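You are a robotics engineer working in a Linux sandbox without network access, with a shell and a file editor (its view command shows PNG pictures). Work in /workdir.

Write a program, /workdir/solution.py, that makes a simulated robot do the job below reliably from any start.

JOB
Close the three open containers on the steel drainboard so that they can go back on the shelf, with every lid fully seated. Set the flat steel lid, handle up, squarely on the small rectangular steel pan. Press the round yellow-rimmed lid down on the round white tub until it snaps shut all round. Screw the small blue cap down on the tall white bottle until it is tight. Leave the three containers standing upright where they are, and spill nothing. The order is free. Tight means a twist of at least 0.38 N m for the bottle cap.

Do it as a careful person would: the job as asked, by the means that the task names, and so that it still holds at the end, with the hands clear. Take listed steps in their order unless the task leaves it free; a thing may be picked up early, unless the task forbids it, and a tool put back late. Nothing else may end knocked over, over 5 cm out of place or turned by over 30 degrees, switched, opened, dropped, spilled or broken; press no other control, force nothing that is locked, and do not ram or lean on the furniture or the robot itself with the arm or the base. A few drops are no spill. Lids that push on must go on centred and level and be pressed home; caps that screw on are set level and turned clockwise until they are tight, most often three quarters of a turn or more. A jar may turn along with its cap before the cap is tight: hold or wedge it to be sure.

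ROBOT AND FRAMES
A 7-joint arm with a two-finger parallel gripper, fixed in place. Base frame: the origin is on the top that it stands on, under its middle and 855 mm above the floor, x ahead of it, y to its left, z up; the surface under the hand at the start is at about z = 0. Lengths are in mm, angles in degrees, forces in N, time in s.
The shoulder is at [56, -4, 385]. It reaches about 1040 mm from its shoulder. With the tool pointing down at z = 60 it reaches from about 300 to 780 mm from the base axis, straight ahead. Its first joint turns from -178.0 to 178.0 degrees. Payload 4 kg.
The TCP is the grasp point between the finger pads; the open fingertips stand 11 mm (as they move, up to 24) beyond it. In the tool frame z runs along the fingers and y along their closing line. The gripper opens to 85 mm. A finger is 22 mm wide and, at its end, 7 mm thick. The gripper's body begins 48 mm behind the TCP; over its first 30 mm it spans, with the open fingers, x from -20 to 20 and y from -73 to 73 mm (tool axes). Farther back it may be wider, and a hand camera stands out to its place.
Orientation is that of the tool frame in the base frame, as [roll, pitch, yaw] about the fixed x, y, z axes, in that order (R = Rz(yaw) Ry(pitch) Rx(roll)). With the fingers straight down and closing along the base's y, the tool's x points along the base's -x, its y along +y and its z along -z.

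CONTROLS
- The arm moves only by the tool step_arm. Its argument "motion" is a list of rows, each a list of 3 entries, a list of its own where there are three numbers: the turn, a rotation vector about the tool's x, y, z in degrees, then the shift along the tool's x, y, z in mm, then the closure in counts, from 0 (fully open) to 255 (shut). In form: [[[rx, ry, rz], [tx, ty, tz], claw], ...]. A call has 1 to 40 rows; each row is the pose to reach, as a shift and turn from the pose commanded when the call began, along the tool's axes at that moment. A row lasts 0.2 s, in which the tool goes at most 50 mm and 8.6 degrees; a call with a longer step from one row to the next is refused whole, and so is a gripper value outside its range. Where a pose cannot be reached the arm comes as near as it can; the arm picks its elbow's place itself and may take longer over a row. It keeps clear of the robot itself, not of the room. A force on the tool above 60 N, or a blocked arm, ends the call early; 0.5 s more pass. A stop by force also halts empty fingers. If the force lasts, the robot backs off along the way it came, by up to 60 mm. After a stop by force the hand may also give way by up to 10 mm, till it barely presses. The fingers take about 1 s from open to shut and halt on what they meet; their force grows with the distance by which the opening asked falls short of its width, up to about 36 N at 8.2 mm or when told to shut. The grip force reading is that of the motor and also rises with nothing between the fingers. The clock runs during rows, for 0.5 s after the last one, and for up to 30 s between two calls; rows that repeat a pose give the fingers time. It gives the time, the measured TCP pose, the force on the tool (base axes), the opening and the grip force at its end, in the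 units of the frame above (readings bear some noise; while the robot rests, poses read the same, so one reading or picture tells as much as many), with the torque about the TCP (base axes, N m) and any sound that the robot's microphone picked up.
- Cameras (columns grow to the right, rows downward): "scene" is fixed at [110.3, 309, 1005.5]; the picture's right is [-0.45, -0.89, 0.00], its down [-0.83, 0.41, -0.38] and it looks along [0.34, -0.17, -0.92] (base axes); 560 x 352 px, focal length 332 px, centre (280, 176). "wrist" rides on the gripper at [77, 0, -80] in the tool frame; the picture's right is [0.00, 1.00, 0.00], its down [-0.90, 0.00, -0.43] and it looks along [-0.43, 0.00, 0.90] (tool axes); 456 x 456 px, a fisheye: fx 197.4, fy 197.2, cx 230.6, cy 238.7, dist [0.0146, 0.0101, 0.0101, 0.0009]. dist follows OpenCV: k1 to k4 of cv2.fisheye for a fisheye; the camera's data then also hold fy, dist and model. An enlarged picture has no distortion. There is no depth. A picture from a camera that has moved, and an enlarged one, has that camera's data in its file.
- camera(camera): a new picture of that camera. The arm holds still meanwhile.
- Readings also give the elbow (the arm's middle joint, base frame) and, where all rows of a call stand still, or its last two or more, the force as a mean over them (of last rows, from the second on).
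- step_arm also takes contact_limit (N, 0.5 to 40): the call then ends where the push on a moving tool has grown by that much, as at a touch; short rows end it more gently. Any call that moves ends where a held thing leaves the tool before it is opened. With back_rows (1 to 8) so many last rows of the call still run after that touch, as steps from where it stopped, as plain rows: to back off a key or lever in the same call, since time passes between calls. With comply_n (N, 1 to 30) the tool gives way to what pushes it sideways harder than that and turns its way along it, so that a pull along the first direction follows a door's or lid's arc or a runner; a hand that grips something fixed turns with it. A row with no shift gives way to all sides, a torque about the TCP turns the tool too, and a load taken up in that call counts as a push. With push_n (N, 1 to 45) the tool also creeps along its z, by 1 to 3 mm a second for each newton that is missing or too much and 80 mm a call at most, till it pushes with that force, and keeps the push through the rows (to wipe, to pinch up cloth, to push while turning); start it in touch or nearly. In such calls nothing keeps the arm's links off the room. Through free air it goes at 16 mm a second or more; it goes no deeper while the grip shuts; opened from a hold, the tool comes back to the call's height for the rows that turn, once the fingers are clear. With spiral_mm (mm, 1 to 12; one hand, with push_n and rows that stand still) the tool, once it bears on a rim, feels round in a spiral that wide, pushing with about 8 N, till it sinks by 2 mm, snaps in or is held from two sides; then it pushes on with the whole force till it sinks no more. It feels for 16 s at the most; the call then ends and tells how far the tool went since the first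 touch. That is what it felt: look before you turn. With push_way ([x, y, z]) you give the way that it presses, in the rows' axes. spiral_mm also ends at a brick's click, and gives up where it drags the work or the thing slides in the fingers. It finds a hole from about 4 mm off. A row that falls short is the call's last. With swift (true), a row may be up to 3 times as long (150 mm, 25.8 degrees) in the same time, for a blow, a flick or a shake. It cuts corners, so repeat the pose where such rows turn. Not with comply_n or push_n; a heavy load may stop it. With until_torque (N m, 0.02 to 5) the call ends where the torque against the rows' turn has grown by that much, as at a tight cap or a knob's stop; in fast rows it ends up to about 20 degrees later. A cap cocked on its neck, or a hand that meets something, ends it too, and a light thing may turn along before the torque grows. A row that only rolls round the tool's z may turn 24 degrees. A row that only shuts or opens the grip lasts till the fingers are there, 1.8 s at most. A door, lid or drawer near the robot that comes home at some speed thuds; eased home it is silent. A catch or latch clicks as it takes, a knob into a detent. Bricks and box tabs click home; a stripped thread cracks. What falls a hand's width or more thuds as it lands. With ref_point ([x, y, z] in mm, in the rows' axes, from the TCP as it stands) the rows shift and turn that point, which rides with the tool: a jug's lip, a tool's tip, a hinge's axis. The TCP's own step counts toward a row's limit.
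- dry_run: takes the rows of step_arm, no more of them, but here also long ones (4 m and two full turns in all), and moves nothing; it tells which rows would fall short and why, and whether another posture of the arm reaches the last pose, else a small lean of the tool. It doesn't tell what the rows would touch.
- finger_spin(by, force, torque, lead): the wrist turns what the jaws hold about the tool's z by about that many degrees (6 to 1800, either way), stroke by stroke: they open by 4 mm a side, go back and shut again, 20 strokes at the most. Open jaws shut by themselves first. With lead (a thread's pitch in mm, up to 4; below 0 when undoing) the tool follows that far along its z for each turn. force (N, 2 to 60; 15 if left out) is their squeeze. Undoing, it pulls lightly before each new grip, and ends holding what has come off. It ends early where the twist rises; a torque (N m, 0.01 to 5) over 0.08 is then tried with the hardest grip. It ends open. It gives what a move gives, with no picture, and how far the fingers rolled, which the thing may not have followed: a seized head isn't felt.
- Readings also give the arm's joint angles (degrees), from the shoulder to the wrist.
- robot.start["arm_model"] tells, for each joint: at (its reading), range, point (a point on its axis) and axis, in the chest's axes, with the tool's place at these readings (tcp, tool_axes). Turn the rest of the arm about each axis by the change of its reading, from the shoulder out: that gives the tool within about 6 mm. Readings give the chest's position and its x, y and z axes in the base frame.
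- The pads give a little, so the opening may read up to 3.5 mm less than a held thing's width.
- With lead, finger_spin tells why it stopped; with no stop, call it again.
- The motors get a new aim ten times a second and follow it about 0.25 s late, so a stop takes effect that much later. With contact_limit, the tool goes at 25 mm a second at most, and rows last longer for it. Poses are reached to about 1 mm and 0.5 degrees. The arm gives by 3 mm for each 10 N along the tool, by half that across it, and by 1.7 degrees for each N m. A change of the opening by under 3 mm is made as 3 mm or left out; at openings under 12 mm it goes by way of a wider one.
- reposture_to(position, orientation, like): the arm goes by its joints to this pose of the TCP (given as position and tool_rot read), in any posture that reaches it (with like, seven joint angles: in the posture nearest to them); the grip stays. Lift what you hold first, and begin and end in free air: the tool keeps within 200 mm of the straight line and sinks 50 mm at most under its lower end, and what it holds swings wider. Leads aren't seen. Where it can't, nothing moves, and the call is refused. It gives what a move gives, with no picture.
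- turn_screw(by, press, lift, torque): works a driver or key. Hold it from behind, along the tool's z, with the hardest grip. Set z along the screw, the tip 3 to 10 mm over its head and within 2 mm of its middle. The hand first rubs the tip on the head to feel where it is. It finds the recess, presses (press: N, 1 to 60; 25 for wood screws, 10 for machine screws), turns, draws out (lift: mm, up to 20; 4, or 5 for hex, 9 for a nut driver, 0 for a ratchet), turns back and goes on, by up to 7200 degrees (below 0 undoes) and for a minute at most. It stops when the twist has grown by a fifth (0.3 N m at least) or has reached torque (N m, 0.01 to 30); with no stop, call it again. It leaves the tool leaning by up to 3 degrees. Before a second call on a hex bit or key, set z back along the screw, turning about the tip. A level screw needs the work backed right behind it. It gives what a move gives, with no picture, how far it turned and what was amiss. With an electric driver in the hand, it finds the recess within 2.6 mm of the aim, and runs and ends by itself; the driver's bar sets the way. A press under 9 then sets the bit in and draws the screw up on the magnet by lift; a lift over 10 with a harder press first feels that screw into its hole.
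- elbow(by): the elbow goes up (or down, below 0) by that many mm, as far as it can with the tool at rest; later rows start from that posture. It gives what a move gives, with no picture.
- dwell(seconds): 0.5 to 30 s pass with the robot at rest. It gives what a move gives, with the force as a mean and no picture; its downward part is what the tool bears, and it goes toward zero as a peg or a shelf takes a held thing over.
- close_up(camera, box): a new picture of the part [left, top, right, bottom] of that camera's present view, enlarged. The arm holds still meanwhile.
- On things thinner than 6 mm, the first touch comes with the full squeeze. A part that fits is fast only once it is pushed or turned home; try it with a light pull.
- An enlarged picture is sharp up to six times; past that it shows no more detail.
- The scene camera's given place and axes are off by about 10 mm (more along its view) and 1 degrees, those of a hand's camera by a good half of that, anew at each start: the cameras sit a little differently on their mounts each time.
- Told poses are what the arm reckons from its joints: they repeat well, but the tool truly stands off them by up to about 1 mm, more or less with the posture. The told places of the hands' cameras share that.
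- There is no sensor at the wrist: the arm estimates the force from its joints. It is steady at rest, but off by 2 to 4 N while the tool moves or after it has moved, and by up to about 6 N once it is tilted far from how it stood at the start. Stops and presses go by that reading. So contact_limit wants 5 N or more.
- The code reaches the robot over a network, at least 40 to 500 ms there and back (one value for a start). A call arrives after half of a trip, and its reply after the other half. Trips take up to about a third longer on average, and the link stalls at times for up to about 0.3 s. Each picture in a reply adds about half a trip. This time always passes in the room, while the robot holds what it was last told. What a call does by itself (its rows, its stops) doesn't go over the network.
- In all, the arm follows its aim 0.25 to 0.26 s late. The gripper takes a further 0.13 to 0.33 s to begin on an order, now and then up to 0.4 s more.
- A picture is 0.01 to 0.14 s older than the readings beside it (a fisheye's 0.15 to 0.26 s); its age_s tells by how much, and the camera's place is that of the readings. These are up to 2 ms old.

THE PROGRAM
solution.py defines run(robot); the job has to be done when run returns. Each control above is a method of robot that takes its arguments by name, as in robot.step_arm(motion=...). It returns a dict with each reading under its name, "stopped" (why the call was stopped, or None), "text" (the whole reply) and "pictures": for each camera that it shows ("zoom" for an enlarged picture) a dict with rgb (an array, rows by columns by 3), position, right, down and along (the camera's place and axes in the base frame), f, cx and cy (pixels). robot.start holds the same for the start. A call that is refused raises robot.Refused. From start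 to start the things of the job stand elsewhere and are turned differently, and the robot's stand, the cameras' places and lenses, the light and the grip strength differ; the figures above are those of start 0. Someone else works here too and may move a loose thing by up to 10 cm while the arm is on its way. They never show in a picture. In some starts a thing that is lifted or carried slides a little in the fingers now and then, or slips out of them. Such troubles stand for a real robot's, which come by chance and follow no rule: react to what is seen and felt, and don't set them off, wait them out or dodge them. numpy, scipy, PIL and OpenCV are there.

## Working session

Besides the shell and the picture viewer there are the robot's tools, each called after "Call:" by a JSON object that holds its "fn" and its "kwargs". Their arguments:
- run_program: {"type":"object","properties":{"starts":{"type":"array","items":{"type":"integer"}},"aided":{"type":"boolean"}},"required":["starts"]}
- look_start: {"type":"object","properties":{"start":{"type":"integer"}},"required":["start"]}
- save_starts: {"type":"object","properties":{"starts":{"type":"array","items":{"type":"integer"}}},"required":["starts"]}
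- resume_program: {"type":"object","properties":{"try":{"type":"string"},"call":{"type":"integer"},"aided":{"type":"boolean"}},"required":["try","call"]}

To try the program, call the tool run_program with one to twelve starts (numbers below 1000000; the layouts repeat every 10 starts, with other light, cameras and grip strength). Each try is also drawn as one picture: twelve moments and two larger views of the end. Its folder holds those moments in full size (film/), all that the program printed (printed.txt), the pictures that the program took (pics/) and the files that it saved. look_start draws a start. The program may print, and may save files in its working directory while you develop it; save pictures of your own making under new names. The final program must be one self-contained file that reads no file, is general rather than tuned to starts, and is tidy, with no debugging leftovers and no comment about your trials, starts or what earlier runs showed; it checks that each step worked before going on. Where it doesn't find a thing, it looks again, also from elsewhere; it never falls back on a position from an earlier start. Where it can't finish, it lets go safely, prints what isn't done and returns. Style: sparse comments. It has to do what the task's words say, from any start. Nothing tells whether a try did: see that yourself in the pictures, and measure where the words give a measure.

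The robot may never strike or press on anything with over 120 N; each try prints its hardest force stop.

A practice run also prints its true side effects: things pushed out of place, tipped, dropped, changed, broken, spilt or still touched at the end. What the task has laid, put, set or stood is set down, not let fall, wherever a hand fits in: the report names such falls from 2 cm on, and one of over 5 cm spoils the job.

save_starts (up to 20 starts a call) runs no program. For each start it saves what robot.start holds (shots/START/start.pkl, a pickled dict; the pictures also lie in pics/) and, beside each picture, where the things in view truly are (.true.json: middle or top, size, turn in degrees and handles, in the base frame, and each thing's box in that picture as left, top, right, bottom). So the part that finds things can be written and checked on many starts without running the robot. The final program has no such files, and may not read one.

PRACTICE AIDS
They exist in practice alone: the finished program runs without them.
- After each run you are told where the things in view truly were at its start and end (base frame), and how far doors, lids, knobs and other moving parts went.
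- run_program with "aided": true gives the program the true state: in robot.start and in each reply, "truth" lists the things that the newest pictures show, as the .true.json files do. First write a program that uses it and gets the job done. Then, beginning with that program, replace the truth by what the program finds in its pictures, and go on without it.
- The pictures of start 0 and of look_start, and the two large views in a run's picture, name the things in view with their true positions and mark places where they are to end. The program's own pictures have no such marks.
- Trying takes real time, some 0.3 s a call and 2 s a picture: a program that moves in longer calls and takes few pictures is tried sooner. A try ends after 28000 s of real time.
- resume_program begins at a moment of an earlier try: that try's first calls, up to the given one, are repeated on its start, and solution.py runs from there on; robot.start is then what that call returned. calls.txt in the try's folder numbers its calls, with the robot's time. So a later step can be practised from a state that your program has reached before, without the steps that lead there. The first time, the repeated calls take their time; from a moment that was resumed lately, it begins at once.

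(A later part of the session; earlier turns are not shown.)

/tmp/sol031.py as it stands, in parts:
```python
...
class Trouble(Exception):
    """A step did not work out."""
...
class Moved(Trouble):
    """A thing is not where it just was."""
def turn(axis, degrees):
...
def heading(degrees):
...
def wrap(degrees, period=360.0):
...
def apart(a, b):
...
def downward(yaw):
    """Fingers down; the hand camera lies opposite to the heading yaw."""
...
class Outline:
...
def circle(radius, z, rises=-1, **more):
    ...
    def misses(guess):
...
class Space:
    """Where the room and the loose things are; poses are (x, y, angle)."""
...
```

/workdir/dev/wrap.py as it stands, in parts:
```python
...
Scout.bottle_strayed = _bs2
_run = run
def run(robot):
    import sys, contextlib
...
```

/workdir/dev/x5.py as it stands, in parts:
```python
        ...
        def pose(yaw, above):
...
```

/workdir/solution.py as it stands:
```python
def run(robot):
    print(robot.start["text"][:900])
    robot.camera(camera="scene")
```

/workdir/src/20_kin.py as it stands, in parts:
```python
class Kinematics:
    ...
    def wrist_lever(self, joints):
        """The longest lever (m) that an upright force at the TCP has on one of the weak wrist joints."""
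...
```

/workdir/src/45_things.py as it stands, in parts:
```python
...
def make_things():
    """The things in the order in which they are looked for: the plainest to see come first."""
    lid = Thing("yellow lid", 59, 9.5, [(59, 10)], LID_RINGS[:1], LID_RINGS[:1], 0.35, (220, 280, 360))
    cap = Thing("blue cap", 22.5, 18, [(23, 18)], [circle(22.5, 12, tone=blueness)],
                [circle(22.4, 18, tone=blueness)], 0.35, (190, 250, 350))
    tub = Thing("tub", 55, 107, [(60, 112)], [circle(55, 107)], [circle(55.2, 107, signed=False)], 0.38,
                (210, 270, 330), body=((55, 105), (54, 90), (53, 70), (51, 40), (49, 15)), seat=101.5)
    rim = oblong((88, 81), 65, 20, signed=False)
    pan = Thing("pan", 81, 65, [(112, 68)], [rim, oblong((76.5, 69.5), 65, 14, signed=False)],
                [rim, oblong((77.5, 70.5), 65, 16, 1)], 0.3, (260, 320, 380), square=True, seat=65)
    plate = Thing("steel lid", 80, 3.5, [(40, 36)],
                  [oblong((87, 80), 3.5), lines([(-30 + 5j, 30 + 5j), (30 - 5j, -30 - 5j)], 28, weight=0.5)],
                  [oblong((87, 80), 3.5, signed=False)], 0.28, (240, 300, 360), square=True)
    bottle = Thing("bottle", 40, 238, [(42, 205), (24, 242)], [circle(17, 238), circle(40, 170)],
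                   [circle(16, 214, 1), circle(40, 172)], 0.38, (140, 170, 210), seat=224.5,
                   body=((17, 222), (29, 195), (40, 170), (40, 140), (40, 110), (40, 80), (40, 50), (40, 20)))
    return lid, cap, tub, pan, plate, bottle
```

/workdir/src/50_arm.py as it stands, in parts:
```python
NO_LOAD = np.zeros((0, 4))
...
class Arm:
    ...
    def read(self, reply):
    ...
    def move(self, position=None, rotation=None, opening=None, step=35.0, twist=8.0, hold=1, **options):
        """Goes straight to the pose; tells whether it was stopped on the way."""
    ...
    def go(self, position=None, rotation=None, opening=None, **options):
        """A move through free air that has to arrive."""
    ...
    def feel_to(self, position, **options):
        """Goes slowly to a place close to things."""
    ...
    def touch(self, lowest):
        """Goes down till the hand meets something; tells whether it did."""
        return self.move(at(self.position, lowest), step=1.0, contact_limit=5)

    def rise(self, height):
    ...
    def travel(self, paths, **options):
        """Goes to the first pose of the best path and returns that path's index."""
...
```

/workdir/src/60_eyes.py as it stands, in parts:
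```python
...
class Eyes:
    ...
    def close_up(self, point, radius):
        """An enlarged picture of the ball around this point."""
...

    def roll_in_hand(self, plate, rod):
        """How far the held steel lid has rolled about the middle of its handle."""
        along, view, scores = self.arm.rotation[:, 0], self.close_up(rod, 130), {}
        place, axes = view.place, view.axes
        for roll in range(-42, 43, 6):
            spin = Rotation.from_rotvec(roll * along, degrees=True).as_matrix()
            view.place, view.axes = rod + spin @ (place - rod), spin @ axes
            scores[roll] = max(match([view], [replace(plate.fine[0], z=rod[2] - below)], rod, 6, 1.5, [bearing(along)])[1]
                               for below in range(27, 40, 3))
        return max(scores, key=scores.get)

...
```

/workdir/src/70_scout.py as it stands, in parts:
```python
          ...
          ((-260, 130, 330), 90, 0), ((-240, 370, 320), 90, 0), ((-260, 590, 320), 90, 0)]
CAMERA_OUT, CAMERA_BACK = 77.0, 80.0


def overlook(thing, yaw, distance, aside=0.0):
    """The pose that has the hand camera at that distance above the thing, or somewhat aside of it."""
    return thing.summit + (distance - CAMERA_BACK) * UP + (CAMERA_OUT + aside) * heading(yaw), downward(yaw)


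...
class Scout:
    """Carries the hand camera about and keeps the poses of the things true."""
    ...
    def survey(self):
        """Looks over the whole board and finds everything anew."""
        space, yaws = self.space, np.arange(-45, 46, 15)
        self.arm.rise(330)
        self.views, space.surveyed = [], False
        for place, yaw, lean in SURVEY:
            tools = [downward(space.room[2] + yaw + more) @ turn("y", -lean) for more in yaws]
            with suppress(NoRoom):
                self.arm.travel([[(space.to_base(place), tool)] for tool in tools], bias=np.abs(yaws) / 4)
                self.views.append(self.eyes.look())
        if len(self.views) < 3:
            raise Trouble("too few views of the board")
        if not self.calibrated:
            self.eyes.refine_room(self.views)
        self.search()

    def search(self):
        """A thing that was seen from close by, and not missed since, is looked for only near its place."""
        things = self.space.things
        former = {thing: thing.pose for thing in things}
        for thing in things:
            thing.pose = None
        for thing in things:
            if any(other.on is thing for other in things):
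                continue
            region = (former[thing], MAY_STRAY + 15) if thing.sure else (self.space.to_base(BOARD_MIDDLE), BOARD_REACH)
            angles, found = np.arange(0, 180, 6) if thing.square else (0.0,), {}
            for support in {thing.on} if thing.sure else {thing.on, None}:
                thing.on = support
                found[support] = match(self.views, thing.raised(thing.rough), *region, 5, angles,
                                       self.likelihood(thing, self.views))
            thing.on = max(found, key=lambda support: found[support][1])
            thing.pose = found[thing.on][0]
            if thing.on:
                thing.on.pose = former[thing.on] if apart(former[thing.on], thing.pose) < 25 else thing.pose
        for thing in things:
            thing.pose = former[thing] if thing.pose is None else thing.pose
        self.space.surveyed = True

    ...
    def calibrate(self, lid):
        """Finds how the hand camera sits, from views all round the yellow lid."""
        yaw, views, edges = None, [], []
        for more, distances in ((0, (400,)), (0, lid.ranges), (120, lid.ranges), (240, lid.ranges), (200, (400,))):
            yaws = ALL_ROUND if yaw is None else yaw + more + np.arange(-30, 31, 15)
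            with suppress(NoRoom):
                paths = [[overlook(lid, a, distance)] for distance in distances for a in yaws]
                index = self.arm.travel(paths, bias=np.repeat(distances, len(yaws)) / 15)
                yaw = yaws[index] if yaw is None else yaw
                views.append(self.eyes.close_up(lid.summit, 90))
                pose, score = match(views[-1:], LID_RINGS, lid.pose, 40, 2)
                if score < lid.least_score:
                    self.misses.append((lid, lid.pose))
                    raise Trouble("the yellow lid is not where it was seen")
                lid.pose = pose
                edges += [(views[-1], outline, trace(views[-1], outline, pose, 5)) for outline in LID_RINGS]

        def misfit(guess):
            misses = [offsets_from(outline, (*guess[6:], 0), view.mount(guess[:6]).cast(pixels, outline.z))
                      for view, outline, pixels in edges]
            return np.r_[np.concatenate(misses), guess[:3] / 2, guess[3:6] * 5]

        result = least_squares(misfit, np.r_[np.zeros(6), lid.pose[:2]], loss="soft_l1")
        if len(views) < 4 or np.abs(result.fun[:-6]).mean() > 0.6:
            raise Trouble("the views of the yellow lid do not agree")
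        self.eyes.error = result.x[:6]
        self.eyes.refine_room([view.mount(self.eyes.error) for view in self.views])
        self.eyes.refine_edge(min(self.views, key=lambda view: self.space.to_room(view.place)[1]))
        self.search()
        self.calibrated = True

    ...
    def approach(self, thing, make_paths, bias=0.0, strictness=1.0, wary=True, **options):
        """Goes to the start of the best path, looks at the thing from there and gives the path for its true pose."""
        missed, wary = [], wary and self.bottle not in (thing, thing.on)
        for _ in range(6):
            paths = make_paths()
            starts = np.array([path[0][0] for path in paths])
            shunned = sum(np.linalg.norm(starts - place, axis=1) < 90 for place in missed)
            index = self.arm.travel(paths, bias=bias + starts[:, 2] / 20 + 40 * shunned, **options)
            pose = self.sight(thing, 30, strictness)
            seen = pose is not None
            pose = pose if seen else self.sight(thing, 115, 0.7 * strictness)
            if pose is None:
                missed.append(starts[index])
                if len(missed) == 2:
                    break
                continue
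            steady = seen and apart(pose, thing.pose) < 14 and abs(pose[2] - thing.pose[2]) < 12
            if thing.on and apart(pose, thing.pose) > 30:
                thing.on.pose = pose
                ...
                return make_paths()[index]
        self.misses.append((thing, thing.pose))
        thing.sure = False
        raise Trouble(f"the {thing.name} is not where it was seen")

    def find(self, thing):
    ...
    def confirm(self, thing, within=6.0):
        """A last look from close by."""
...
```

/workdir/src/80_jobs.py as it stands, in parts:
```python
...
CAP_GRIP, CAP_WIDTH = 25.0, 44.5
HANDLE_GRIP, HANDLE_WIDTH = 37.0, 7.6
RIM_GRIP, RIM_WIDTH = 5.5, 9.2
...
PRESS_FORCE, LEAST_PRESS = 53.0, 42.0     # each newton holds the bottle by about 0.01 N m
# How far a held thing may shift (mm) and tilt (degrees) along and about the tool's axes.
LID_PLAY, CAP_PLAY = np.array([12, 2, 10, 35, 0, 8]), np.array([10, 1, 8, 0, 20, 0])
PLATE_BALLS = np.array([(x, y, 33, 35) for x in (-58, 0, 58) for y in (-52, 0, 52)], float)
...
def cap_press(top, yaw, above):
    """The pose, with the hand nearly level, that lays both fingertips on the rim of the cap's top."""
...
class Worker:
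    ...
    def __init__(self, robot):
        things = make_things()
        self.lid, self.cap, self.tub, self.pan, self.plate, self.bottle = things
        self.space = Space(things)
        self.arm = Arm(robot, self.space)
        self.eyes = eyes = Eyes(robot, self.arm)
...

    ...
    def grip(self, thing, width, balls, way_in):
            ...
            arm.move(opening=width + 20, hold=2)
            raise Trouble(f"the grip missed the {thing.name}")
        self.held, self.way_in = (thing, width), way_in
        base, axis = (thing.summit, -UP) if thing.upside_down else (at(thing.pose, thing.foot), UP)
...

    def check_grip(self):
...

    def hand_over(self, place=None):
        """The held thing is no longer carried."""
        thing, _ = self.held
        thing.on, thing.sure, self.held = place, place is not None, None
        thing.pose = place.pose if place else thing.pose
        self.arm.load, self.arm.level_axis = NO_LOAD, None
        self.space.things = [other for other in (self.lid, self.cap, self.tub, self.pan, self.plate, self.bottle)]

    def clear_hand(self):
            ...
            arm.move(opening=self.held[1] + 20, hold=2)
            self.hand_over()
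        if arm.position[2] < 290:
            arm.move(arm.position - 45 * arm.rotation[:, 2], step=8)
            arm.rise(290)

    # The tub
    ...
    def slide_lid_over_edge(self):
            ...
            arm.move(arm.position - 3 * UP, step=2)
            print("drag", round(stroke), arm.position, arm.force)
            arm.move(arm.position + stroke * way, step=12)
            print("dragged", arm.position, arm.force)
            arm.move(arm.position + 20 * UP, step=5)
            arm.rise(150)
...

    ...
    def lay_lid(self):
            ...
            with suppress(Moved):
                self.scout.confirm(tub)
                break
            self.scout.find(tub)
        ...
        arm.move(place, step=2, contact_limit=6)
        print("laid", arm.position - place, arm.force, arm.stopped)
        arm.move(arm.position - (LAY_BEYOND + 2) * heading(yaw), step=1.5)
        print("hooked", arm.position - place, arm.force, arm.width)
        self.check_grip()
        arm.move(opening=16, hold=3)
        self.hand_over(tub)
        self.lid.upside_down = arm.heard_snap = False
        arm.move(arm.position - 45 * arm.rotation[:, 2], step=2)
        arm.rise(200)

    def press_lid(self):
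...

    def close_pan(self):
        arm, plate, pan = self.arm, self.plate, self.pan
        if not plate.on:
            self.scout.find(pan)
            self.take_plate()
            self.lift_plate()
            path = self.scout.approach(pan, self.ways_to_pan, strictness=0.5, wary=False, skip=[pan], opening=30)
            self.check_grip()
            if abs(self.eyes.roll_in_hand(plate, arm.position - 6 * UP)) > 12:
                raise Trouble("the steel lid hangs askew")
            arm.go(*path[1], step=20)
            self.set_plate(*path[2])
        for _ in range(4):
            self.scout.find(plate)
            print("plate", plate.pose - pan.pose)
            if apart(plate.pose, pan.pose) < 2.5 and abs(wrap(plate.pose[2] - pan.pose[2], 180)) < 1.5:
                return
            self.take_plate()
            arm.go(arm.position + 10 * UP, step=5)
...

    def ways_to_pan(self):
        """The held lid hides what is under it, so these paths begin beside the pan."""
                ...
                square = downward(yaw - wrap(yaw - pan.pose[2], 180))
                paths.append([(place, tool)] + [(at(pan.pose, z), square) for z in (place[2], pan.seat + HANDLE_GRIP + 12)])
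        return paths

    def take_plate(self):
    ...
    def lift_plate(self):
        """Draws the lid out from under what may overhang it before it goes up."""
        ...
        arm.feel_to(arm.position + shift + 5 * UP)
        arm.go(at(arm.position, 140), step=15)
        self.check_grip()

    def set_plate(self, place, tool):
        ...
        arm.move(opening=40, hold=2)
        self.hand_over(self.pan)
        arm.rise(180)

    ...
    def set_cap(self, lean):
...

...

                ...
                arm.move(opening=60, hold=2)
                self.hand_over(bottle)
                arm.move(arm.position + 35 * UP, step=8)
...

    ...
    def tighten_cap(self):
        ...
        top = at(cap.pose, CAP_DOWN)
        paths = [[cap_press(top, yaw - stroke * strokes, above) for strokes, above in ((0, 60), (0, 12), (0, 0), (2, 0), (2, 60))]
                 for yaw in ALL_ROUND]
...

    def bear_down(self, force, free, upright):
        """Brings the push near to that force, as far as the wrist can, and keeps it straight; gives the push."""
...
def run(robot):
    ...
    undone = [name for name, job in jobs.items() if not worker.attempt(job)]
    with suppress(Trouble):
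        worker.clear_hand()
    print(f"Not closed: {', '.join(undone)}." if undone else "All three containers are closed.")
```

```bash
cd /workdir
python - <<'E'
import re
def sub(f, a, b, n=1):
    s = open(f).read(); assert s.count(a) >= 1, (f, a); open(f, 'w').write(s.replace(a, b, n))
A='src/50_arm.py'; S='src/70_scout.py'; J='src/80_jobs.py'; T='src/45_things.py'; Y='src/60_eyes.py'
sub(A, '''        return self.move(at(self.position, lowest), step=1.0, contact_limit=5)
''', '''        start = self.position[2]
        for _ in range(2):
            met = self.move(at(self.position, lowest), step=1.0, contact_limit=5)
            if self.position[2] < start - 6:      # an earlier stop may come from the joints' friction
                break
        return met
''')
sub(S, '''CAMERA_OUT, CAMERA_BACK''', '''# Change of yaw, sideways shift and least distance for each view of the calibration.
CALIBRATION = [(0, 0, 400), (0, 0, 220), (0, 130, 220), (120, -130, 220), (120, 0, 220), (240, 0, 220), (200, 0, 400)]
CAMERA_OUT, CAMERA_BACK''')
sub(S, '''        for more, distances in ((0, (400,)), (0, lid.ranges), (120, lid.ranges), (240, lid.ranges), (200, (400,))):
            yaws = ALL_ROUND if yaw is None else yaw + more + np.arange(-30, 31, 15)
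            with suppress(NoRoom):
                paths = [[overlook(lid, a, distance)] for distance in distances for a in yaws]
''', '''        for more, across, nearest in CALIBRATION:
            yaws = ALL_ROUND if yaw is None else yaw + more + np.arange(-30, 31, 15)
            distances = np.arange(nearest, 401, 60)
            with suppress(NoRoom):
                paths = [[overlook(lid, a, distance, across=across)] for distance in distances for a in yaws]
''')
sub(S, '''def overlook(thing, yaw, distance, aside=0.0):
    """The pose that has the hand camera at that distance above the thing, or somewhat aside of it."""
    return thing.summit + (distance - CAMERA_BACK) * UP + (CAMERA_OUT + aside) * heading(yaw), downward(yaw)
''', '''def overlook(thing, yaw, distance, beyond=0.0, across=0.0):
    """The pose that has the hand camera at that distance above the thing, or somewhat aside of it."""
    return thing.summit + turn("z", yaw) @ (CAMERA_OUT + beyond, across, distance - CAMERA_BACK), downward(yaw)
''')
sub(S, "if len(views) < 4 or", "if len(views) < 5 or")
sub(S, '''            with suppress(NoRoom):
                self.arm.travel([[(space''', '''            with suppress(Trouble):
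                self.arm.travel([[(space''')
sub(S, "apart(former[thing.on], thing.pose) < 25 else", "apart(former[thing.on], thing.pose) < thing.on.radius else")
sub(S, '''                    self.misses.append((lid, lid.pose))
                    raise Trouble("the yellow lid is not where it was seen")
''', '''                    raise self.lost(lid)
''')
sub(S, '''        self.misses.append((thing, thing.pose))
        thing.sure = False
        raise Trouble(f"the {thing.name} is not where it was seen")
''', '''        raise self.lost(thing)

    def lost(self, thing):
        """Notes that the thing has to be searched for elsewhere."""
        self.misses.append((thing, thing.pose))
        thing.sure = False
        return Trouble(f"the {thing.name} is not where it was seen")
''')
sub(T, "circle(22.4, 18, tone=blueness)", "circle(22.2, 18, tone=blueness)")
sub(Y, "for below in range(27, 40, 3))", "for below in range(27, 52, 4))")
sub(J, "HANDLE_GRIP, HANDLE_WIDTH = 37.0", "HANDLE_GRIP, HANDLE_WIDTH = 31.0")
sub(J, "np.array([10, 1, 8, 0, 20, 0])", "np.array([10, 1, 12, 0, 0, 0])")
sub(J, '''            raise Trouble(f"the grip missed the {thing.name}")
''', '''            raise self.scout.lost(thing)
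''')
sub(J, '''    def hand_over(self, place=None):
        """The held thing is no longer carried."""
        thing, _ = self.held
        thing.on, thing.sure, self.held = place, place is not None, None
        thing.pose = place.pose if place else thing.pose
        self.arm.load, self.arm.level_axis = NO_LOAD, None
        self.space.things = [other for other in (self.lid, self.cap, self.tub, self.pan, self.plate, self.bottle)]
''', '''    def hand_over(self, sure=True):
        """The held thing is no longer carried; it lies on its container if it was over that."""
        arm, thing = self.arm, self.held[0]
        container = {self.lid: self.tub, self.cap: self.bottle, self.plate: self.pan}[thing]
        if apart(arm.position + arm.rotation @ self.grasp[0], container.pose) < container.radius:
            thing.on, thing.pose = container, container.pose
        else:
            thing.on = None
        thing.sure, self.held = sure, None
        arm.load, arm.level_axis = NO_LOAD, None
        self.space.things = list(self.things)
''')
sub(J, '''        things = make_things()
        self.lid, self.cap, self.tub, self.pan, self.plate, self.bottle = things
        self.space = Space(things)
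''', '''        self.things = make_things()
        self.lid, self.cap, self.tub, self.pan, self.plate, self.bottle = self.things
        self.space = Space(self.things)
''')
sub(J, "            self.hand_over()\n", "            self.hand_over(sure=False)\n")
sub(J, '''            print("drag", round(stroke), arm.position, arm.force)
            arm.move(arm.position + stroke * way, step=12)
            print("dragged", arm.position, arm.force)
''', '''            arm.move(arm.position + stroke * way, step=12, contact_limit=20)
''')
sub(J, "self.scout.confirm(tub)\n", "self.scout.confirm(tub, 10)\n")
sub(J, '''        print("laid", arm.position - place, arm.force, arm.stopped)
''', '')
sub(J, '''        print("hooked", arm.position - place, arm.force, arm.width)
''', '')
sub(J, '''        self.hand_over(tub)
        self.lid.upside_down = arm.heard_snap = False
        arm.move(arm.position - 45 * arm.rotation[:, 2], step=2)
        arm.rise(200)
''', '''        self.hand_over()
        self.lid.upside_down = arm.heard_snap = False
        arm.move(arm.position - 45 * arm.rotation[:, 2], step=50, hold=2)      # briskly, or the tub is dragged along
        arm.rise(200)
''')
s=open(J).read()
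a=s.index("    def close_pan(self):"); b=s.index("    def ways_to_pan")
s=s[:a]+'''    def close_pan(self):
        arm, plate, pan = self.arm, self.plate, self.pan
        if not plate.on:
            self.scout.find(pan)
        self.take_plate()
        self.lift_plate()
        path = self.scout.approach(pan, self.ways_to_pan, strictness=0.5, wary=False, skip=[pan], opening=30)
        self.check_grip()
        if abs(self.eyes.roll_in_hand(plate)) > 12:
            raise Trouble("the steel lid hangs askew")
        arm.go(*path[1], step=20)
        self.set_plate(*path[2])
        self.scout.find(plate)
        print("plate", plate.pose - pan.pose)
        if apart(plate.pose, pan.pose) > 2.5 or abs(wrap(plate.pose[2] - pan.pose[2], 180)) > 2:
            raise Moved("the steel lid does not sit squarely")

'''+s[b:]
open(J,'w').write(s)
sub(J, "pan.seat + HANDLE_GRIP + 12)])", "pan.seat + HANDLE_GRIP + 32)])")
sub(J, "arm.go(at(arm.position, 140), step=15)", "arm.go(arm.position + 95 * UP, step=15)")
sub(J, "self.hand_over(self.pan)", "self.hand_over()")
sub(J, "self.hand_over(bottle)", "self.hand_over()")
sub(Y, '''    def roll_in_hand(self, plate, rod):
        """How far the held steel lid has rolled about the middle of its handle."""
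        along, view, scores = self.arm.rotation[:, 0], self.close_up(rod, 130), {}
''', '''    def roll_in_hand(self, plate):
        """How far the held steel lid has rolled about the rod of its handle."""
        rod, along = self.arm.position, self.arm.rotation[:, 0]
        view, scores = self.close_up(rod, 130), {}
''')
s=open(J).read()
a=s.index("        paths = [[cap_press("); b=s.index("    def bear_down")
s=s[:a]+'''        paths = [[cap_press(top, yaw - stroke * strokes, above) for strokes, above in ((0, 60), (0, 12), (0, 0), (3, 0), (3, 60))]
                 for yaw in ALL_ROUND]
        path = paths[arm.travel(paths, skip=[cap, self.bottle], push=PRESS_FORCE)]
        self.scout.confirm(cap)
        arm.feel_to(path[1][0])
        free, firm_strokes = arm.force, 0
        met = arm.touch(path[2][0][2] - 6)
        print("flat touch", met, arm.position - path[2][0], free, arm.joints, 1000 * arm.kinematics.wrist_lever(arm.joints[None]))
        self.cap_down = met and arm.position[2] < path[2][0][2] + 2.2
        if self.cap_down:
            upright, pivot = arm.rotation[2], (top - arm.position) @ arm.rotation
            spin = Rotation.from_rotvec(-stroke * upright, degrees=True).as_matrix()
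            for _ in range(3):
                if firm_strokes < 2 and self.bear_down(PRESS_FORCE, free, upright) > LEAST_PRESS:
                    arm.move(rotation=arm.rotation @ spin, hold=0, ref_point=pivot.tolist())
                    firm_strokes += (arm.force - free)[2] > LEAST_PRESS
                    print("swung", arm.force - free, arm.position - path[2][0], arm.width, arm.stopped)
            self.bear_down(0, free, upright)
        arm.move(arm.position + 60 * UP, step=8)
        if firm_strokes < 2:
            raise Trouble("the blue cap is not tight")

'''+s[b:]
open(J,'w').write(s)
E
cat dev/mock.py | head -90
```

```text
# kinematic mock: python dev/mock.py first last  (seed>=10 moves one thing)
exec(open('/workdir/dev/lib.py').read())
import io, contextlib, traceback
KEY = {'blue cap': 'cap', 'yellow lid': 'lid', 'bottle': 'bottle', 'tub': 'tub', 'pan': 'pan', 'steel lid': 'plate'}
LAY = {}
for f in DATA:
    s = int(f.split('start')[1].split('/')[0])
    if s % 10 not in LAY and s != 19: LAY[s % 10] = [e for e in pickle.load(open(f, 'rb'))['log'] if e['tag'] == 'survey5 wrist'][0]['truth']
class Mock:
    class Refused(Exception): pass
    def __init__(s, seed):
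        s.start = shot(seed % 40); s.K = Kinematics(s.start); s.q = np.array(s.start['joint angles']); s.w = 85.; s.calls = 0; s.short = 0
        s.T = {k: np.array(v, float) for k, v in LAY[seed % 10].items()}; s.moved = None; s.hold = None
        sp = Space([]); sp.room = true_room(seed); rng = np.random.default_rng(seed)
        R = dict(cap=23, lid=59, bottle=42, tub=56, pan=100, plate=100)
        while seed >= 10:
            k = rng.choice(list(R)); p = s.T[k] + np.r_[heading(rng.uniform(0, 360))[:2] * rng.uniform(40, 100), 0]; x, y, _ = sp.to_room(at(p, 0))
            if x < 10 - R[k] and R[k] < y < 726 - R[k] and x > -690 + R[k] and box_gaps(at(p, 20), STAND[None])[0] > R[k] and all(apart(p, s.T[m]) > R[k] + R[m] for m in R if m != k):
                s.T[k] = p; s.moved = k; break
        for k, v in eval(__import__('os').environ.get('PUT', '{}')).items(): s.T[k][:2] = v
    def reply(s, stopped=None):
        p, R = (a[0] for a in s.K.forward(s.q[None])[:2]); s.calls += 1
        return {'position': p, 'tool_rot': Rotation.from_matrix(R).as_euler('xyz', degrees=True), 'joint angles': s.q, 'wrist_force': [0, 0, 53 * (s.w > 34 and s.w < 37 and p[2] < 254)], 'wrist_torque': [0, 0, .6], 'width': s.w, 'stopped': stopped, 'text': 'heard: snap'}
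    def reposture_to(s, position, orientation, like): s.q = np.array(like); s.watch(); return s.reply()
    def watch(s):
        a = s.worker.arm
        if a.space.surveyed:
            c, r, _ = s.K.balls(s.q[None], hand_balls(s.w)); g = min(post_gaps(c[0], [(*s.T['bottle'][:2], 40, 185)]).min(1) - r); s.gap = min(getattr(s, 'gap', 999), g if s.worker.cap in a.space.things and not s.worker.cap.on else 999)
    def step_arm(s, motion, **k):
        p, R = (a[0] for a in s.K.forward(s.q[None])[:2])
        if k.get('contact_limit') == 5:
            motion = motion[:-7]
        for rv, t, claw in motion:
            if 'ref_point' in k: t = k['ref_point'] - Rotation.from_rotvec(rv, degrees=True).apply(k['ref_point'])
            q, ok = s.K.inverse(s.q[None], (p + R @ t)[None], (R @ Rotation.from_rotvec(rv, degrees=True).as_matrix())[None], 6); s.q = q[0]; s.watch()
            if not ok[0]: s.short += 1; break
        if claw == 255 and 240 < p[2] < 255 and s.worker.cap.on: s.hold = 44.5
        s.w = max(85 * (1 - claw / 255), s.hold or 0)
        if s.w > (s.hold or 0): s.hold = None
        if s.w == 0 and p[2] < 35 and not k and apart(p, s.T['lid']) < 50: s.T['lid'][:2] += .9 * (R @ motion[-1][1])[:2]
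        return s.reply('touch' if k.get('contact_limit') == 5 or 'until_torque' in k else None)
def trial(seed):
    robot = Mock(seed)
    def truth(t): return robot.T[KEY[t.name]] * (1, 1, t.square) if not t.on else t.on.pose.copy()
    Eyes.find_room = lambda self, v: setattr(self.space, 'room', true_room(seed)); Eyes.refine_room = lambda *a: 0
    Eyes.view = Eyes.look = lambda *a: 0
    def search(self):
        for t in self.space.things[::-1]: t.pose = truth(t)
        self.space.surveyed = True
    Scout.search = search; Scout.calibrate = lambda self, lid: setattr(self, 'calibrated', True)
    Eyes.roll_in_hand = Eyes.shows_underside = lambda *a: 0
    Eyes.in_hand = lambda self, t, b, a, p: (b, a)
    Scout.sight = lambda self, t, *a: truth(t); Scout.bottle_strayed = lambda *a: False
    def grip(self, thing, width, *a, **k): robot.hold = width; return GRIP(self, thing, width, *a, **k)
    Worker.grip = grip
    w = robot.worker = Worker(robot); t0 = time.time(); out = []
    for job in (w.close_tub, w.close_pan, w.close_bottle):
        try:
            w.clear_hand()
            if not w.space.surveyed: w.scout.survey()
            with contextlib.redirect_stdout(io.StringIO()): job()
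        except Trouble as e:
            out.append(f"{e} @ {[f.name for f in traceback.extract_tb(e.__traceback__)][1:]}"); w.held and w.hand_over()
    print(seed, robot.moved, 'calls', robot.calls, 'short', robot.short, 'bottle gap', round(robot.gap), 'cpu', round(time.time() - t0), out, flush=True)
GRIP = Worker.grip
for seed in (range(int(sys.argv[1]), int(sys.argv[2])) if len(sys.argv) == 3 else map(int, sys.argv[2:])): trial(seed)
```

```bash
cd /workdir && python - <<'E'
def sub(f, a, b, n=1):
    s = open(f).read(); assert s.count(a) >= 1, (f, a); open(f, 'w').write(s.replace(a, b, n))
J='src/80_jobs.py'
sub(J, '''        self.hand_over()
        self.lid.upside_down = arm.heard_snap = False
        arm.move(arm.position - 45 * arm.rotation[:, 2], step=50, hold=2)      # briskly, or the tub is dragged along
        arm.rise(200)
''', '''        arm.heard_snap = False
        arm.move(arm.position - 45 * arm.rotation[:, 2], step=50, hold=2)      # briskly, or the tub is dragged along
        arm.move(opening=0)
        if arm.width > RIM_WIDTH / 2:
            raise Trouble("the yellow lid stays between the fingers")
        self.hand_over()
        self.lid.upside_down = False
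        arm.rise(200)
''')
sub('dev/mock.py', "not k and apart", "k.get('contact_limit') == 20 and apart")
sub('dev/wrap.py', "_run = run\n", '''_ca = Scout.calibrate
def _ca2(self, lid):
    _ca(self, lid); print('  cal', self.eyes.error)
Scout.calibrate = _ca2
_run = run
''')
E
(python dev/mock.py 0 5 & python dev/mock.py 5 10; wait) 2>&1 | cut -c1-250; cat src/*.py dev/wrap.py > solution.py
```

```text
0 None calls 212 short 0 bottle gap 56 cpu 28 []
5 None calls 210 short 0 bottle gap 33 cpu 28 []
1 None calls 208 short 0 bottle gap 37 cpu 25 []
6 None calls 228 short 0 bottle gap 45 cpu 29 []
2 None calls 220 short 0 bottle gap 45 cpu 28 []
7 None calls 205 short 0 bottle gap 22 cpu 25 []
3 None calls 197 short 0 bottle gap 21 cpu 24 []
8 None calls 217 short 0 bottle gap 16 cpu 26 []
9 None calls 206 short 0 bottle gap 25 cpu 23 []
4 None calls 207 short 0 bottle gap 20 cpu 26 []
```

Call:
{"fn": "run_program", "kwargs": {"starts": [40,41,42,43,44,45,46,47,48,49,22,29], "aided": true}}

```text
start 40: the program ran to its end; ended at 737 s after 434 calls; force stops 0; side effects: none; picture: runs/042_start40/film.png
truly, at the start (base frame, mm): steel pan lid middle [305.0, 373.0, 18.0], turned -171.0 degrees; sixth size steel pan middle [574.0, 312.0, 33.0], turned -85.0 degrees; soda crystals tub middle [386.0, 177.0, 54.0], turned 112.0 degrees; pot detergent bottle middle [591.0, 80.0, 119.0], turned -173.0 degrees; left swing spout middle [573.0, -332.0, 201.0], turned to -38.0 degrees (shut -70.0, open 70.0); lid middle [400.0, 19.0, 5.0], turned -90.0 degrees; left mixer hot tap middle [635.0, -280.0, 158.0], turned to 0.0 degrees (shut 0.0, open 120.0)
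truly, at the end (base frame, mm): steel pan lid middle [574.0, 310.0, 83.0], turned -86.0 degrees; sixth size steel pan middle [574.0, 312.0, 33.0], turned -85.0 degrees; soda crystals tub middle [452.0, 186.0, 54.0], turned 117.0 degrees; pot detergent bottle middle [595.0, 81.0, 119.0], turned 166.0 degrees; bottle cap middle [595.0, 81.0, 232.0], turned -90.0 degrees; lid middle [452.0, 186.0, 107.0], turned -75.0 degrees; left mixer hot tap middle [635.0, -280.0, 158.0], turned to 0.0 degrees (shut 0.0, open 120.0); left swing spout middle [573.0, -332.0, 201.0], turned to -38.0 degrees (shut -70.0, open 70.0)
truly, parts that move: left swing spout turns from -70 (shut) to 70 (open) degrees: -38 at the start, -38 to -38 on the way, -38 at the end; left mixer hot tap turns from 0 (shut) to 120 (open) degrees: 0 at the start, 0 to 0 on the way, 0 at the end; left mixer cold tap turns from 0 (shut) to 120 (open) degrees: 0 at the start, 0 to 0 on the way, 0 at the end
All three containers are closed. | calls 434 time 737.0 cpu 53

start 41: the program ran to its end; ended at 694 s after 426 calls; force stops 0; side effects: none; picture: runs/042_start41/film.png
truly, at the start (base frame, mm): steel pan lid middle [184.0, 315.0, 18.0], turned -96.0 degrees; sixth size steel pan middle [520.0, 347.0, 33.0], turned 23.0 degrees; soda crystals tub middle [597.0, 137.0, 54.0], turned 22.0 degrees; pot detergent bottle middle [346.0, 81.0, 119.0], turned -157.0 degrees; bottle cap middle [280.0, 180.0, 9.0], turned -90.0 degrees
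truly, at the end (base frame, mm): steel pan lid middle [520.0, 346.0, 83.0], turned 23.0 degrees; sixth size steel pan middle [520.0, 347.0, 33.0], turned 23.0 degrees; soda crystals tub middle [591.0, 134.0, 54.0], turned 26.0 degrees; pot detergent bottle middle [347.0, 86.0, 119.0], turned -175.0 degrees; bottle cap middle [347.0, 86.0, 232.0], turned -42.0 degrees; lid middle [591.0, 134.0, 106.0], turned -90.0 degrees
truly, parts that move: left swing spout turns from -70 (shut) to 70 (open) degrees: -38 at the start, -38 to -38 on the way, -38 at the end; left mixer hot tap turns from 0 (shut) to 120 (open) degrees: 0 at the start, 0 to 0 on the way, 0 at the end
the bottle is not where it was seen | All three containers are closed. | calls 424 time 694.3 cpu 47

start 42: the program ran to its end; ended at 1273 s after 729 calls; force stops 0; side effects: none; picture: runs/042_start42/film.png
truly, at the start (base frame, mm): steel pan lid middle [244.0, 455.0, 18.0], turned -101.0 degrees; sixth size steel pan middle [564.0, 412.0, 33.0], turned 114.0 degrees; soda crystals tub middle [445.0, 181.0, 54.0], turned 57.0 degrees; pot detergent bottle middle [581.0, 68.0, 119.0], turned -91.0 degrees; lid middle [400.0, 29.0, 5.0], turned -90.0 degrees; left swing spout middle [573.0, -332.0, 201.0], turned to -38.0 degrees (shut -70.0, open 70.0); left mixer hot tap middle [635.0, -280.0, 158.0], turned to 0.0 degrees (shut 0.0, open 120.0)
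truly, at the end (base frame, mm): steel pan lid middle [566.0, 412.0, 83.0], turned -66.0 degrees; sixth size steel pan middle [564.0, 412.0, 33.0], turned 114.0 degrees; soda crystals tub middle [446.0, 180.0, 54.0], turned 58.0 degrees; pot detergent bottle middle [585.0, 73.0, 119.0], turned -107.0 degrees; bottle cap middle [585.0, 73.0, 232.0], turned -7.0 degrees; lid middle [446.0, 180.0, 106.0], turned -78.0 degrees; left mixer hot tap middle [635.0, -280.0, 158.0], turned to 0.0 degrees (shut 0.0, open 120.0); left swing spout middle [573.0, -332.0, 201.0], turned to -38.0 degrees (shut -70.0, open 70.0)
truly, parts that move: left swing spout turns from -70 (shut) to 70 (open) degrees: -38 at the start, -38 to -38 on the way, -38 at the end; left mixer hot tap turns from 0 (shut) to 120 (open) degrees: 0 at the start, 0 to 0 on the way, 0 at the end; left mixer cold tap turns from 0 (shut) to 120 (open) degrees: 0 at the start, 0 to 0 on the way, 0 at the end
the steel lid is not where it was seen | the pan is not where it was seen | the pan is not where it was seen | the pan is not where it was seen | the pan is not where it was seen | the pan is not where it was seen | Not closed: the pan. | calls 728 time 1272.5 cpu 81

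start 43: the program ran to its end; ended at 771 s after 453 calls; force stops 0; side effects: none; picture: runs/042_start43/film.png
truly, at the start (base frame, mm): steel pan lid middle [197.0, 435.0, 18.0], turned -126.0 degrees; sixth size steel pan middle [535.0, 425.0, 33.0], turned 176.0 degrees; soda crystals tub middle [428.0, 129.0, 54.0], turned 135.0 degrees; pot detergent bottle middle [558.0, -62.0, 119.0], turned -177.0 degrees; bottle cap middle [280.0, 230.0, 9.0], turned -90.0 degrees
truly, at the end (base frame, mm): steel pan lid middle [535.0, 426.0, 83.0], turned 175.0 degrees; sixth size steel pan middle [535.0, 425.0, 33.0], turned 176.0 degrees; pot detergent bottle middle [558.0, -61.0, 119.0], turned 170.0 degrees; bottle cap middle [558.0, -61.0, 232.0], turned -124.0 degrees; lid middle [426.0, 131.0, 107.0], turned 163.0 degrees; left mixer hot tap middle [635.0, -280.0, 158.0], turned to 0.0 degrees (shut 0.0, open 120.0); left swing spout middle [573.0, -332.0, 201.0], turned to -38.0 degrees (shut -70.0, open 70.0)
truly, parts that move: left swing spout turns from -70 (shut) to 70 (open) degrees: -38 at the start, -38 to -38 on the way, -38 at the end; left mixer hot tap turns from 0 (shut) to 120 (open) degrees: 0 at the start, 0 to 0 on the way, 0 at the end; left mixer cold tap turns from 0 (shut) to 120 (open) degrees: 0 at the start, 0 to 0 on the way, 0 at the end
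the steel lid is no longer in its place | All three containers are closed. | calls 452 time 770.5 cpu 53

start 44: the program ran to its end; ended at 671 s after 394 calls; force stops 0; side effects: none; picture: runs/042_start44/film.png
truly, at the start (base frame, mm): steel pan lid middle [180.0, 363.0, 18.0], turned 3.0 degrees; sixth size steel pan middle [450.0, 437.0, 33.0], turned -117.0 degrees; soda crystals tub middle [418.0, 172.0, 54.0], turned -2.0 degrees; pot detergent bottle middle [550.0, 43.0, 119.0], turned -61.0 degrees
truly, at the end (base frame, mm): steel pan lid middle [450.0, 436.0, 83.0], turned -117.0 degrees; sixth size steel pan middle [450.0, 437.0, 33.0], turned -117.0 degrees; pot detergent bottle middle [552.0, 43.0, 119.0], turned -73.0 degrees; bottle cap middle [552.0, 43.0, 232.0], turned -102.0 degrees; lid middle [419.0, 169.0, 107.0], turned -73.0 degrees; left mixer hot tap middle [635.0, -280.0, 158.0], turned to 0.0 degrees (shut 0.0, open 120.0); left swing spout middle [573.0, -332.0, 201.0], turned to -38.0 degrees (shut -70.0, open 70.0)
truly, parts that move: left swing spout turns from -70 (shut) to 70 (open) degrees: -38 at the start, -38 to -38 on the way, -38 at the end; left mixer hot tap turns from 0 (shut) to 120 (open) degrees: 0 at the start, 0 to 0 on the way, 0 at the end; left mixer cold tap turns from 0 (shut) to 120 (open) degrees: 0 at the start, 0 to 0 on the way, 0 at the end
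All three containers are closed. | calls 394 time 670.7 cpu 47

start 45: the program ran to its end; ended at 1105 s after 618 calls; force stops 0; side effects: none; picture: runs/042_start45/film.png
truly, at the start (base frame, mm): steel pan lid middle [205.0, 372.0, 18.0], turned 6.0 degrees; sixth size steel pan middle [433.0, 446.0, 33.0], turned 170.0 degrees; soda crystals tub middle [551.0, 271.0, 54.0], turned -6.0 degrees; pot detergent bottle middle [569.0, 41.0, 119.0], turned 168.0 degrees
truly, at the end (base frame, mm): steel pan lid middle [432.0, 445.0, 83.0], turned 170.0 degrees; sixth size steel pan middle [433.0, 446.0, 33.0], turned 170.0 degrees; soda crystals tub middle [556.0, 264.0, 54.0], turned -5.0 degrees; pot detergent bottle middle [571.0, 46.0, 119.0], turned 150.0 degrees; bottle cap middle [571.0, 46.0, 232.0], turned -42.0 degrees; left mixer hot tap middle [635.0, -280.0, 158.0], turned to 0.0 degrees (shut 0.0, open 120.0); left swing spout middle [573.0, -332.0, 201.0], turned to -38.0 degrees (shut -70.0, open 70.0)
truly, parts that move: left swing spout turns from -70 (shut) to 70 (open) degrees: -38 at the start, -38 to -38 on the way, -38 at the end; left mixer hot tap turns from 0 (shut) to 120 (open) degrees: 0 at the start, 0 to 0 on the way, 0 at the end
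the arm was stopped: stopped in row 1: the force on | no room for the arm | no room for the arm | no room for the arm | no room for the arm | no room for the arm | Not closed: the tub. | calls 617 time 1104.2 cpu 80

start 46: the program ran to its end; ended at 704 s after 407 calls; force stops 1, the hardest at 63 N; side effects: none; picture: runs/042_start46/film.png
truly, at the start (base frame, mm): steel pan lid middle [121.0, 349.0, 18.0], turned 54.0 degrees; sixth size steel pan middle [543.0, 432.0, 33.0], turned -29.0 degrees; soda crystals tub middle [394.0, 219.0, 54.0], turned -178.0 degrees; pot detergent bottle middle [544.0, 170.0, 119.0], turned 141.0 degrees; bottle cap middle [280.0, 230.0, 9.0], turned -90.0 degrees; lid middle [400.0, 50.0, 5.0], turned -90.0 degrees
truly, at the end (base frame, mm): steel pan lid middle [544.0, 432.0, 83.0], turned 151.0 degrees; sixth size steel pan middle [543.0, 432.0, 33.0], turned -29.0 degrees; soda crystals tub middle [395.0, 218.0, 54.0], turned -177.0 degrees; pot detergent bottle middle [542.0, 169.0, 119.0], turned 119.0 degrees; bottle cap middle [542.0, 169.0, 232.0], turned -97.0 degrees; lid middle [395.0, 218.0, 106.0], turned -65.0 degrees
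truly, parts that move: left swing spout turns from -70 (shut) to 70 (open) degrees: -38 at the start, -38 to -38 on the way, -38 at the end; left mixer hot tap turns from 0 (shut) to 120 (open) degrees: 0 at the start, 0 to 0 on the way, 0 at the end
All three containers are closed. | calls 406 time 704.0 cpu 48

start 47: the program ran to its end; ended at 745 s after 408 calls; force stops 0; side effects: none; picture: runs/042_start47/film.png
truly, at the start (base frame, mm): steel pan lid middle [197.0, 383.0, 18.0], turned 98.0 degrees; sixth size steel pan middle [499.0, 377.0, 33.0], turned -83.0 degrees; soda crystals tub middle [519.0, 202.0, 54.0], turned 87.0 degrees; pot detergent bottle middle [543.0, 38.0, 119.0], turned 51.0 degrees
truly, at the end (base frame, mm): steel pan lid middle [499.0, 376.0, 83.0], turned -82.0 degrees; sixth size steel pan middle [499.0, 377.0, 33.0], turned -83.0 degrees; soda crystals tub middle [519.0, 203.0, 54.0], turned 86.0 degrees; pot detergent bottle middle [542.0, 43.0, 119.0], turned 38.0 degrees; bottle cap middle [542.0, 43.0, 232.0], turned -21.0 degrees; lid middle [519.0, 203.0, 106.0], turned 174.0 degrees; left mixer hot tap middle [585.0, -280.0, 158.0], turned to 0.0 degrees (shut 0.0, open 120.0); left swing spout middle [523.0, -332.0, 201.0], turned to -38.0 degrees (shut -70.0, open 70.0)
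truly, parts that move: left swing spout turns from -70 (shut) to 70 (open) degrees: -38 at the start, -38 to -38 on the way, -38 at the end; left mixer hot tap turns from 0 (shut) to 120 (open) degrees: 0 at the start, 0 to 0 on the way, 0 at the end; left mixer cold tap turns from 0 (shut) to 120 (open) degrees: 0 at the start, 0 to 0 on the way, 0 at the end
the steel lid is no longer in its place | All three containers are closed. | calls 408 time 744.8 cpu 49

start 48: the program ran to its end; ended at 736 s after 441 calls; force stops 0; side effects: none; picture: runs/042_start48/film.png
truly, at the start (base frame, mm): steel pan lid middle [391.0, 233.0, 18.0], turned 10.0 degrees; sixth size steel pan middle [633.0, -90.0, 33.0], turned 130.0 degrees; soda crystals tub middle [457.0, -180.0, 54.0], turned -111.0 degrees; pot detergent bottle middle [374.0, -366.0, 119.0], turned 30.0 degrees; left swing spout middle [136.0, -605.0, 201.0], turned to -38.0 degrees (shut -70.0, open 70.0); lid middle [265.0, -293.0, 5.0], turned -135.0 degrees; left mixer hot tap middle [216.0, -612.0, 158.0], turned to 0.0 degrees (shut 0.0, open 120.0)
truly, at the end (base frame, mm): steel pan lid middle [633.0, -92.0, 83.0], turned 130.0 degrees; sixth size steel pan middle [633.0, -90.0, 33.0], turned 130.0 degrees; soda crystals tub middle [458.0, -180.0, 54.0], turned -111.0 degrees; pot detergent bottle middle [378.0, -367.0, 119.0], turned 13.0 degrees; bottle cap middle [378.0, -367.0, 232.0], turned -146.0 degrees; lid middle [458.0, -180.0, 106.0], turned 135.0 degrees; left mixer hot tap middle [216.0, -612.0, 158.0], turned to 0.0 degrees (shut 0.0, open 120.0); left swing spout middle [136.0, -605.0, 201.0], turned to -38.0 degrees (shut -70.0, open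 70.0)
truly, parts that move: left swing spout turns from -70 (shut) to 70 (open) degrees: -38 at the start, -38 to -38 on the way, -38 at the end; left mixer hot tap turns from 0 (shut) to 120 (open) degrees: 0 at the start, 0 to 0 on the way, 0 at the end
the blue cap is not tight | All three containers are closed. | calls 441 time 735.6 cpu 51

start 49: the program ran to its end; ended at 1023 s after 576 calls; force stops 0; side effects: none; picture: runs/042_start49/film.png
truly, at the start (base frame, mm): steel pan lid middle [385.0, 153.0, 18.0], turned 69.0 degrees; sixth size steel pan middle [559.0, -30.0, 33.0], turned 20.0 degrees; soda crystals tub middle [383.0, -192.0, 54.0], turned 167.0 degrees; pot detergent bottle middle [291.0, -390.0, 119.0], turned -92.0 degrees; left swing spout middle [100.0, -640.0, 201.0], turned to -38.0 degrees (shut -70.0, open 70.0); left mixer hot tap middle [180.0, -647.0, 158.0], turned to 0.0 degrees (shut 0.0, open 120.0); lid middle [224.0, -271.0, 5.0], turned -135.0 degrees
truly, at the end (base frame, mm): steel pan lid middle [558.0, -30.0, 83.0], turned 20.0 degrees; sixth size steel pan middle [559.0, -30.0, 33.0], turned 20.0 degrees; soda crystals tub middle [379.0, -194.0, 54.0], turned 167.0 degrees; pot detergent bottle middle [287.0, -389.0, 119.0], turned -111.0 degrees; bottle cap middle [287.0, -389.0, 232.0], turned -159.0 degrees; lid middle [379.0, -194.0, 107.0], turned -115.0 degrees; left mixer hot tap middle [180.0, -647.0, 158.0], turned to 0.0 degrees (shut 0.0, open 120.0); left swing spout middle [100.0, -640.0, 201.0], turned to -38.0 degrees (shut -70.0, open 70.0)
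truly, parts that move: left swing spout turns from -70 (shut) to 70 (open) degrees: -38 at the start, -38 to -38 on the way, -38 at the end; left mixer hot tap turns from 0 (shut) to 120 (open) degrees: 0 at the start, 0 to 0 on the way, 0 at the end; left mixer cold tap turns from 0 (shut) to 120 (open) degrees: 0 at the start, 0 to 0 on the way, 0 at the end
the arm did not reach its aim | the steel lid is no longer in its place | All three containers are closed. | calls 573 time 1023.0 cpu 62

start 22: the program ran to its end; ended at 807 s after 409 calls; force stops 0; side effects: none; picture: runs/042_start22/film.png
truly, at the start (base frame, mm): steel pan lid middle [244.0, 455.0, 18.0], turned -101.0 degrees; sixth size steel pan middle [564.0, 412.0, 33.0], turned 114.0 degrees; soda crystals tub middle [445.0, 181.0, 54.0], turned 57.0 degrees; pot detergent bottle middle [581.0, 68.0, 119.0], turned -91.0 degrees; bottle cap middle [280.0, 230.0, 9.0], turned -90.0 degrees
truly, at the end (base frame, mm): steel pan lid middle [563.0, 412.0, 83.0], turned -66.0 degrees; sixth size steel pan middle [564.0, 412.0, 33.0], turned 114.0 degrees; soda crystals tub middle [446.0, 181.0, 54.0], turned 57.0 degrees; pot detergent bottle middle [582.0, 71.0, 119.0], turned -105.0 degrees; bottle cap middle [582.0, 71.0, 232.0], turned -6.0 degrees; lid middle [445.0, 181.0, 107.0], turned -77.0 degrees; left mixer hot tap middle [635.0, -280.0, 158.0], turned to 0.0 degrees (shut 0.0, open 120.0); left swing spout middle [573.0, -332.0, 201.0], turned to -38.0 degrees (shut -70.0, open 70.0)
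truly, parts that move: left swing spout turns from -70 (shut) to 70 (open) degrees: -38 at the start, -38 to -38 on the way, -38 at the end; left mixer hot tap turns from 0 (shut) to 120 (open) degrees: 0 at the start, 0 to 0 on the way, 0 at the end; left mixer cold tap turns from 0 (shut) to 120 (open) degrees: 0 at the start, 0 to 0 on the way, 0 at the end
All three containers are closed. | calls 409 time 806.0 cpu 52

start 29: the program ran to its end; ended at 1566 s after 1003 calls; force stops 0; side effects: none; picture: runs/042_start29/film.png
truly, at the start (base frame, mm): steel pan lid middle [385.0, 153.0, 18.0], turned 69.0 degrees; sixth size steel pan middle [559.0, -30.0, 33.0], turned 20.0 degrees; soda crystals tub middle [383.0, -192.0, 54.0], turned 167.0 degrees; pot detergent bottle middle [291.0, -390.0, 119.0], turned -92.0 degrees; bottle cap middle [290.0, -35.0, 9.0], turned -135.0 degrees
truly, at the end (base frame, mm): steel pan lid middle [385.0, 153.0, 18.0], turned 69.0 degrees; sixth size steel pan middle [559.0, -30.0, 33.0], turned 20.0 degrees; soda crystals tub middle [383.0, -192.0, 54.0], turned 167.0 degrees; pot detergent bottle middle [291.0, -390.0, 119.0], turned -92.0 degrees; bottle cap middle [290.0, -35.0, 9.0], turned -135.0 degrees
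truly, parts that move: left swing spout turns from -70 (shut) to 70 (open) degrees: -38 at the start, -38 to -38 on the way, -38 at the end; left mixer hot tap turns from 0 (shut) to 120 (open) degrees: 0 at the start, 0 to 0 on the way, 0 at the end; left mixer cold tap turns from 0 (shut) to 120 (open) degrees: 0 at the start, 0 to 0 on the way, 0 at the end
the yellow lid has slipped out | no room for the arm | no room for the arm | no room for the arm | no room for the arm | no room for the arm | Not closed: the tub, the pan, the bottle. | calls 1003 time 1566.3 cpu 107
```

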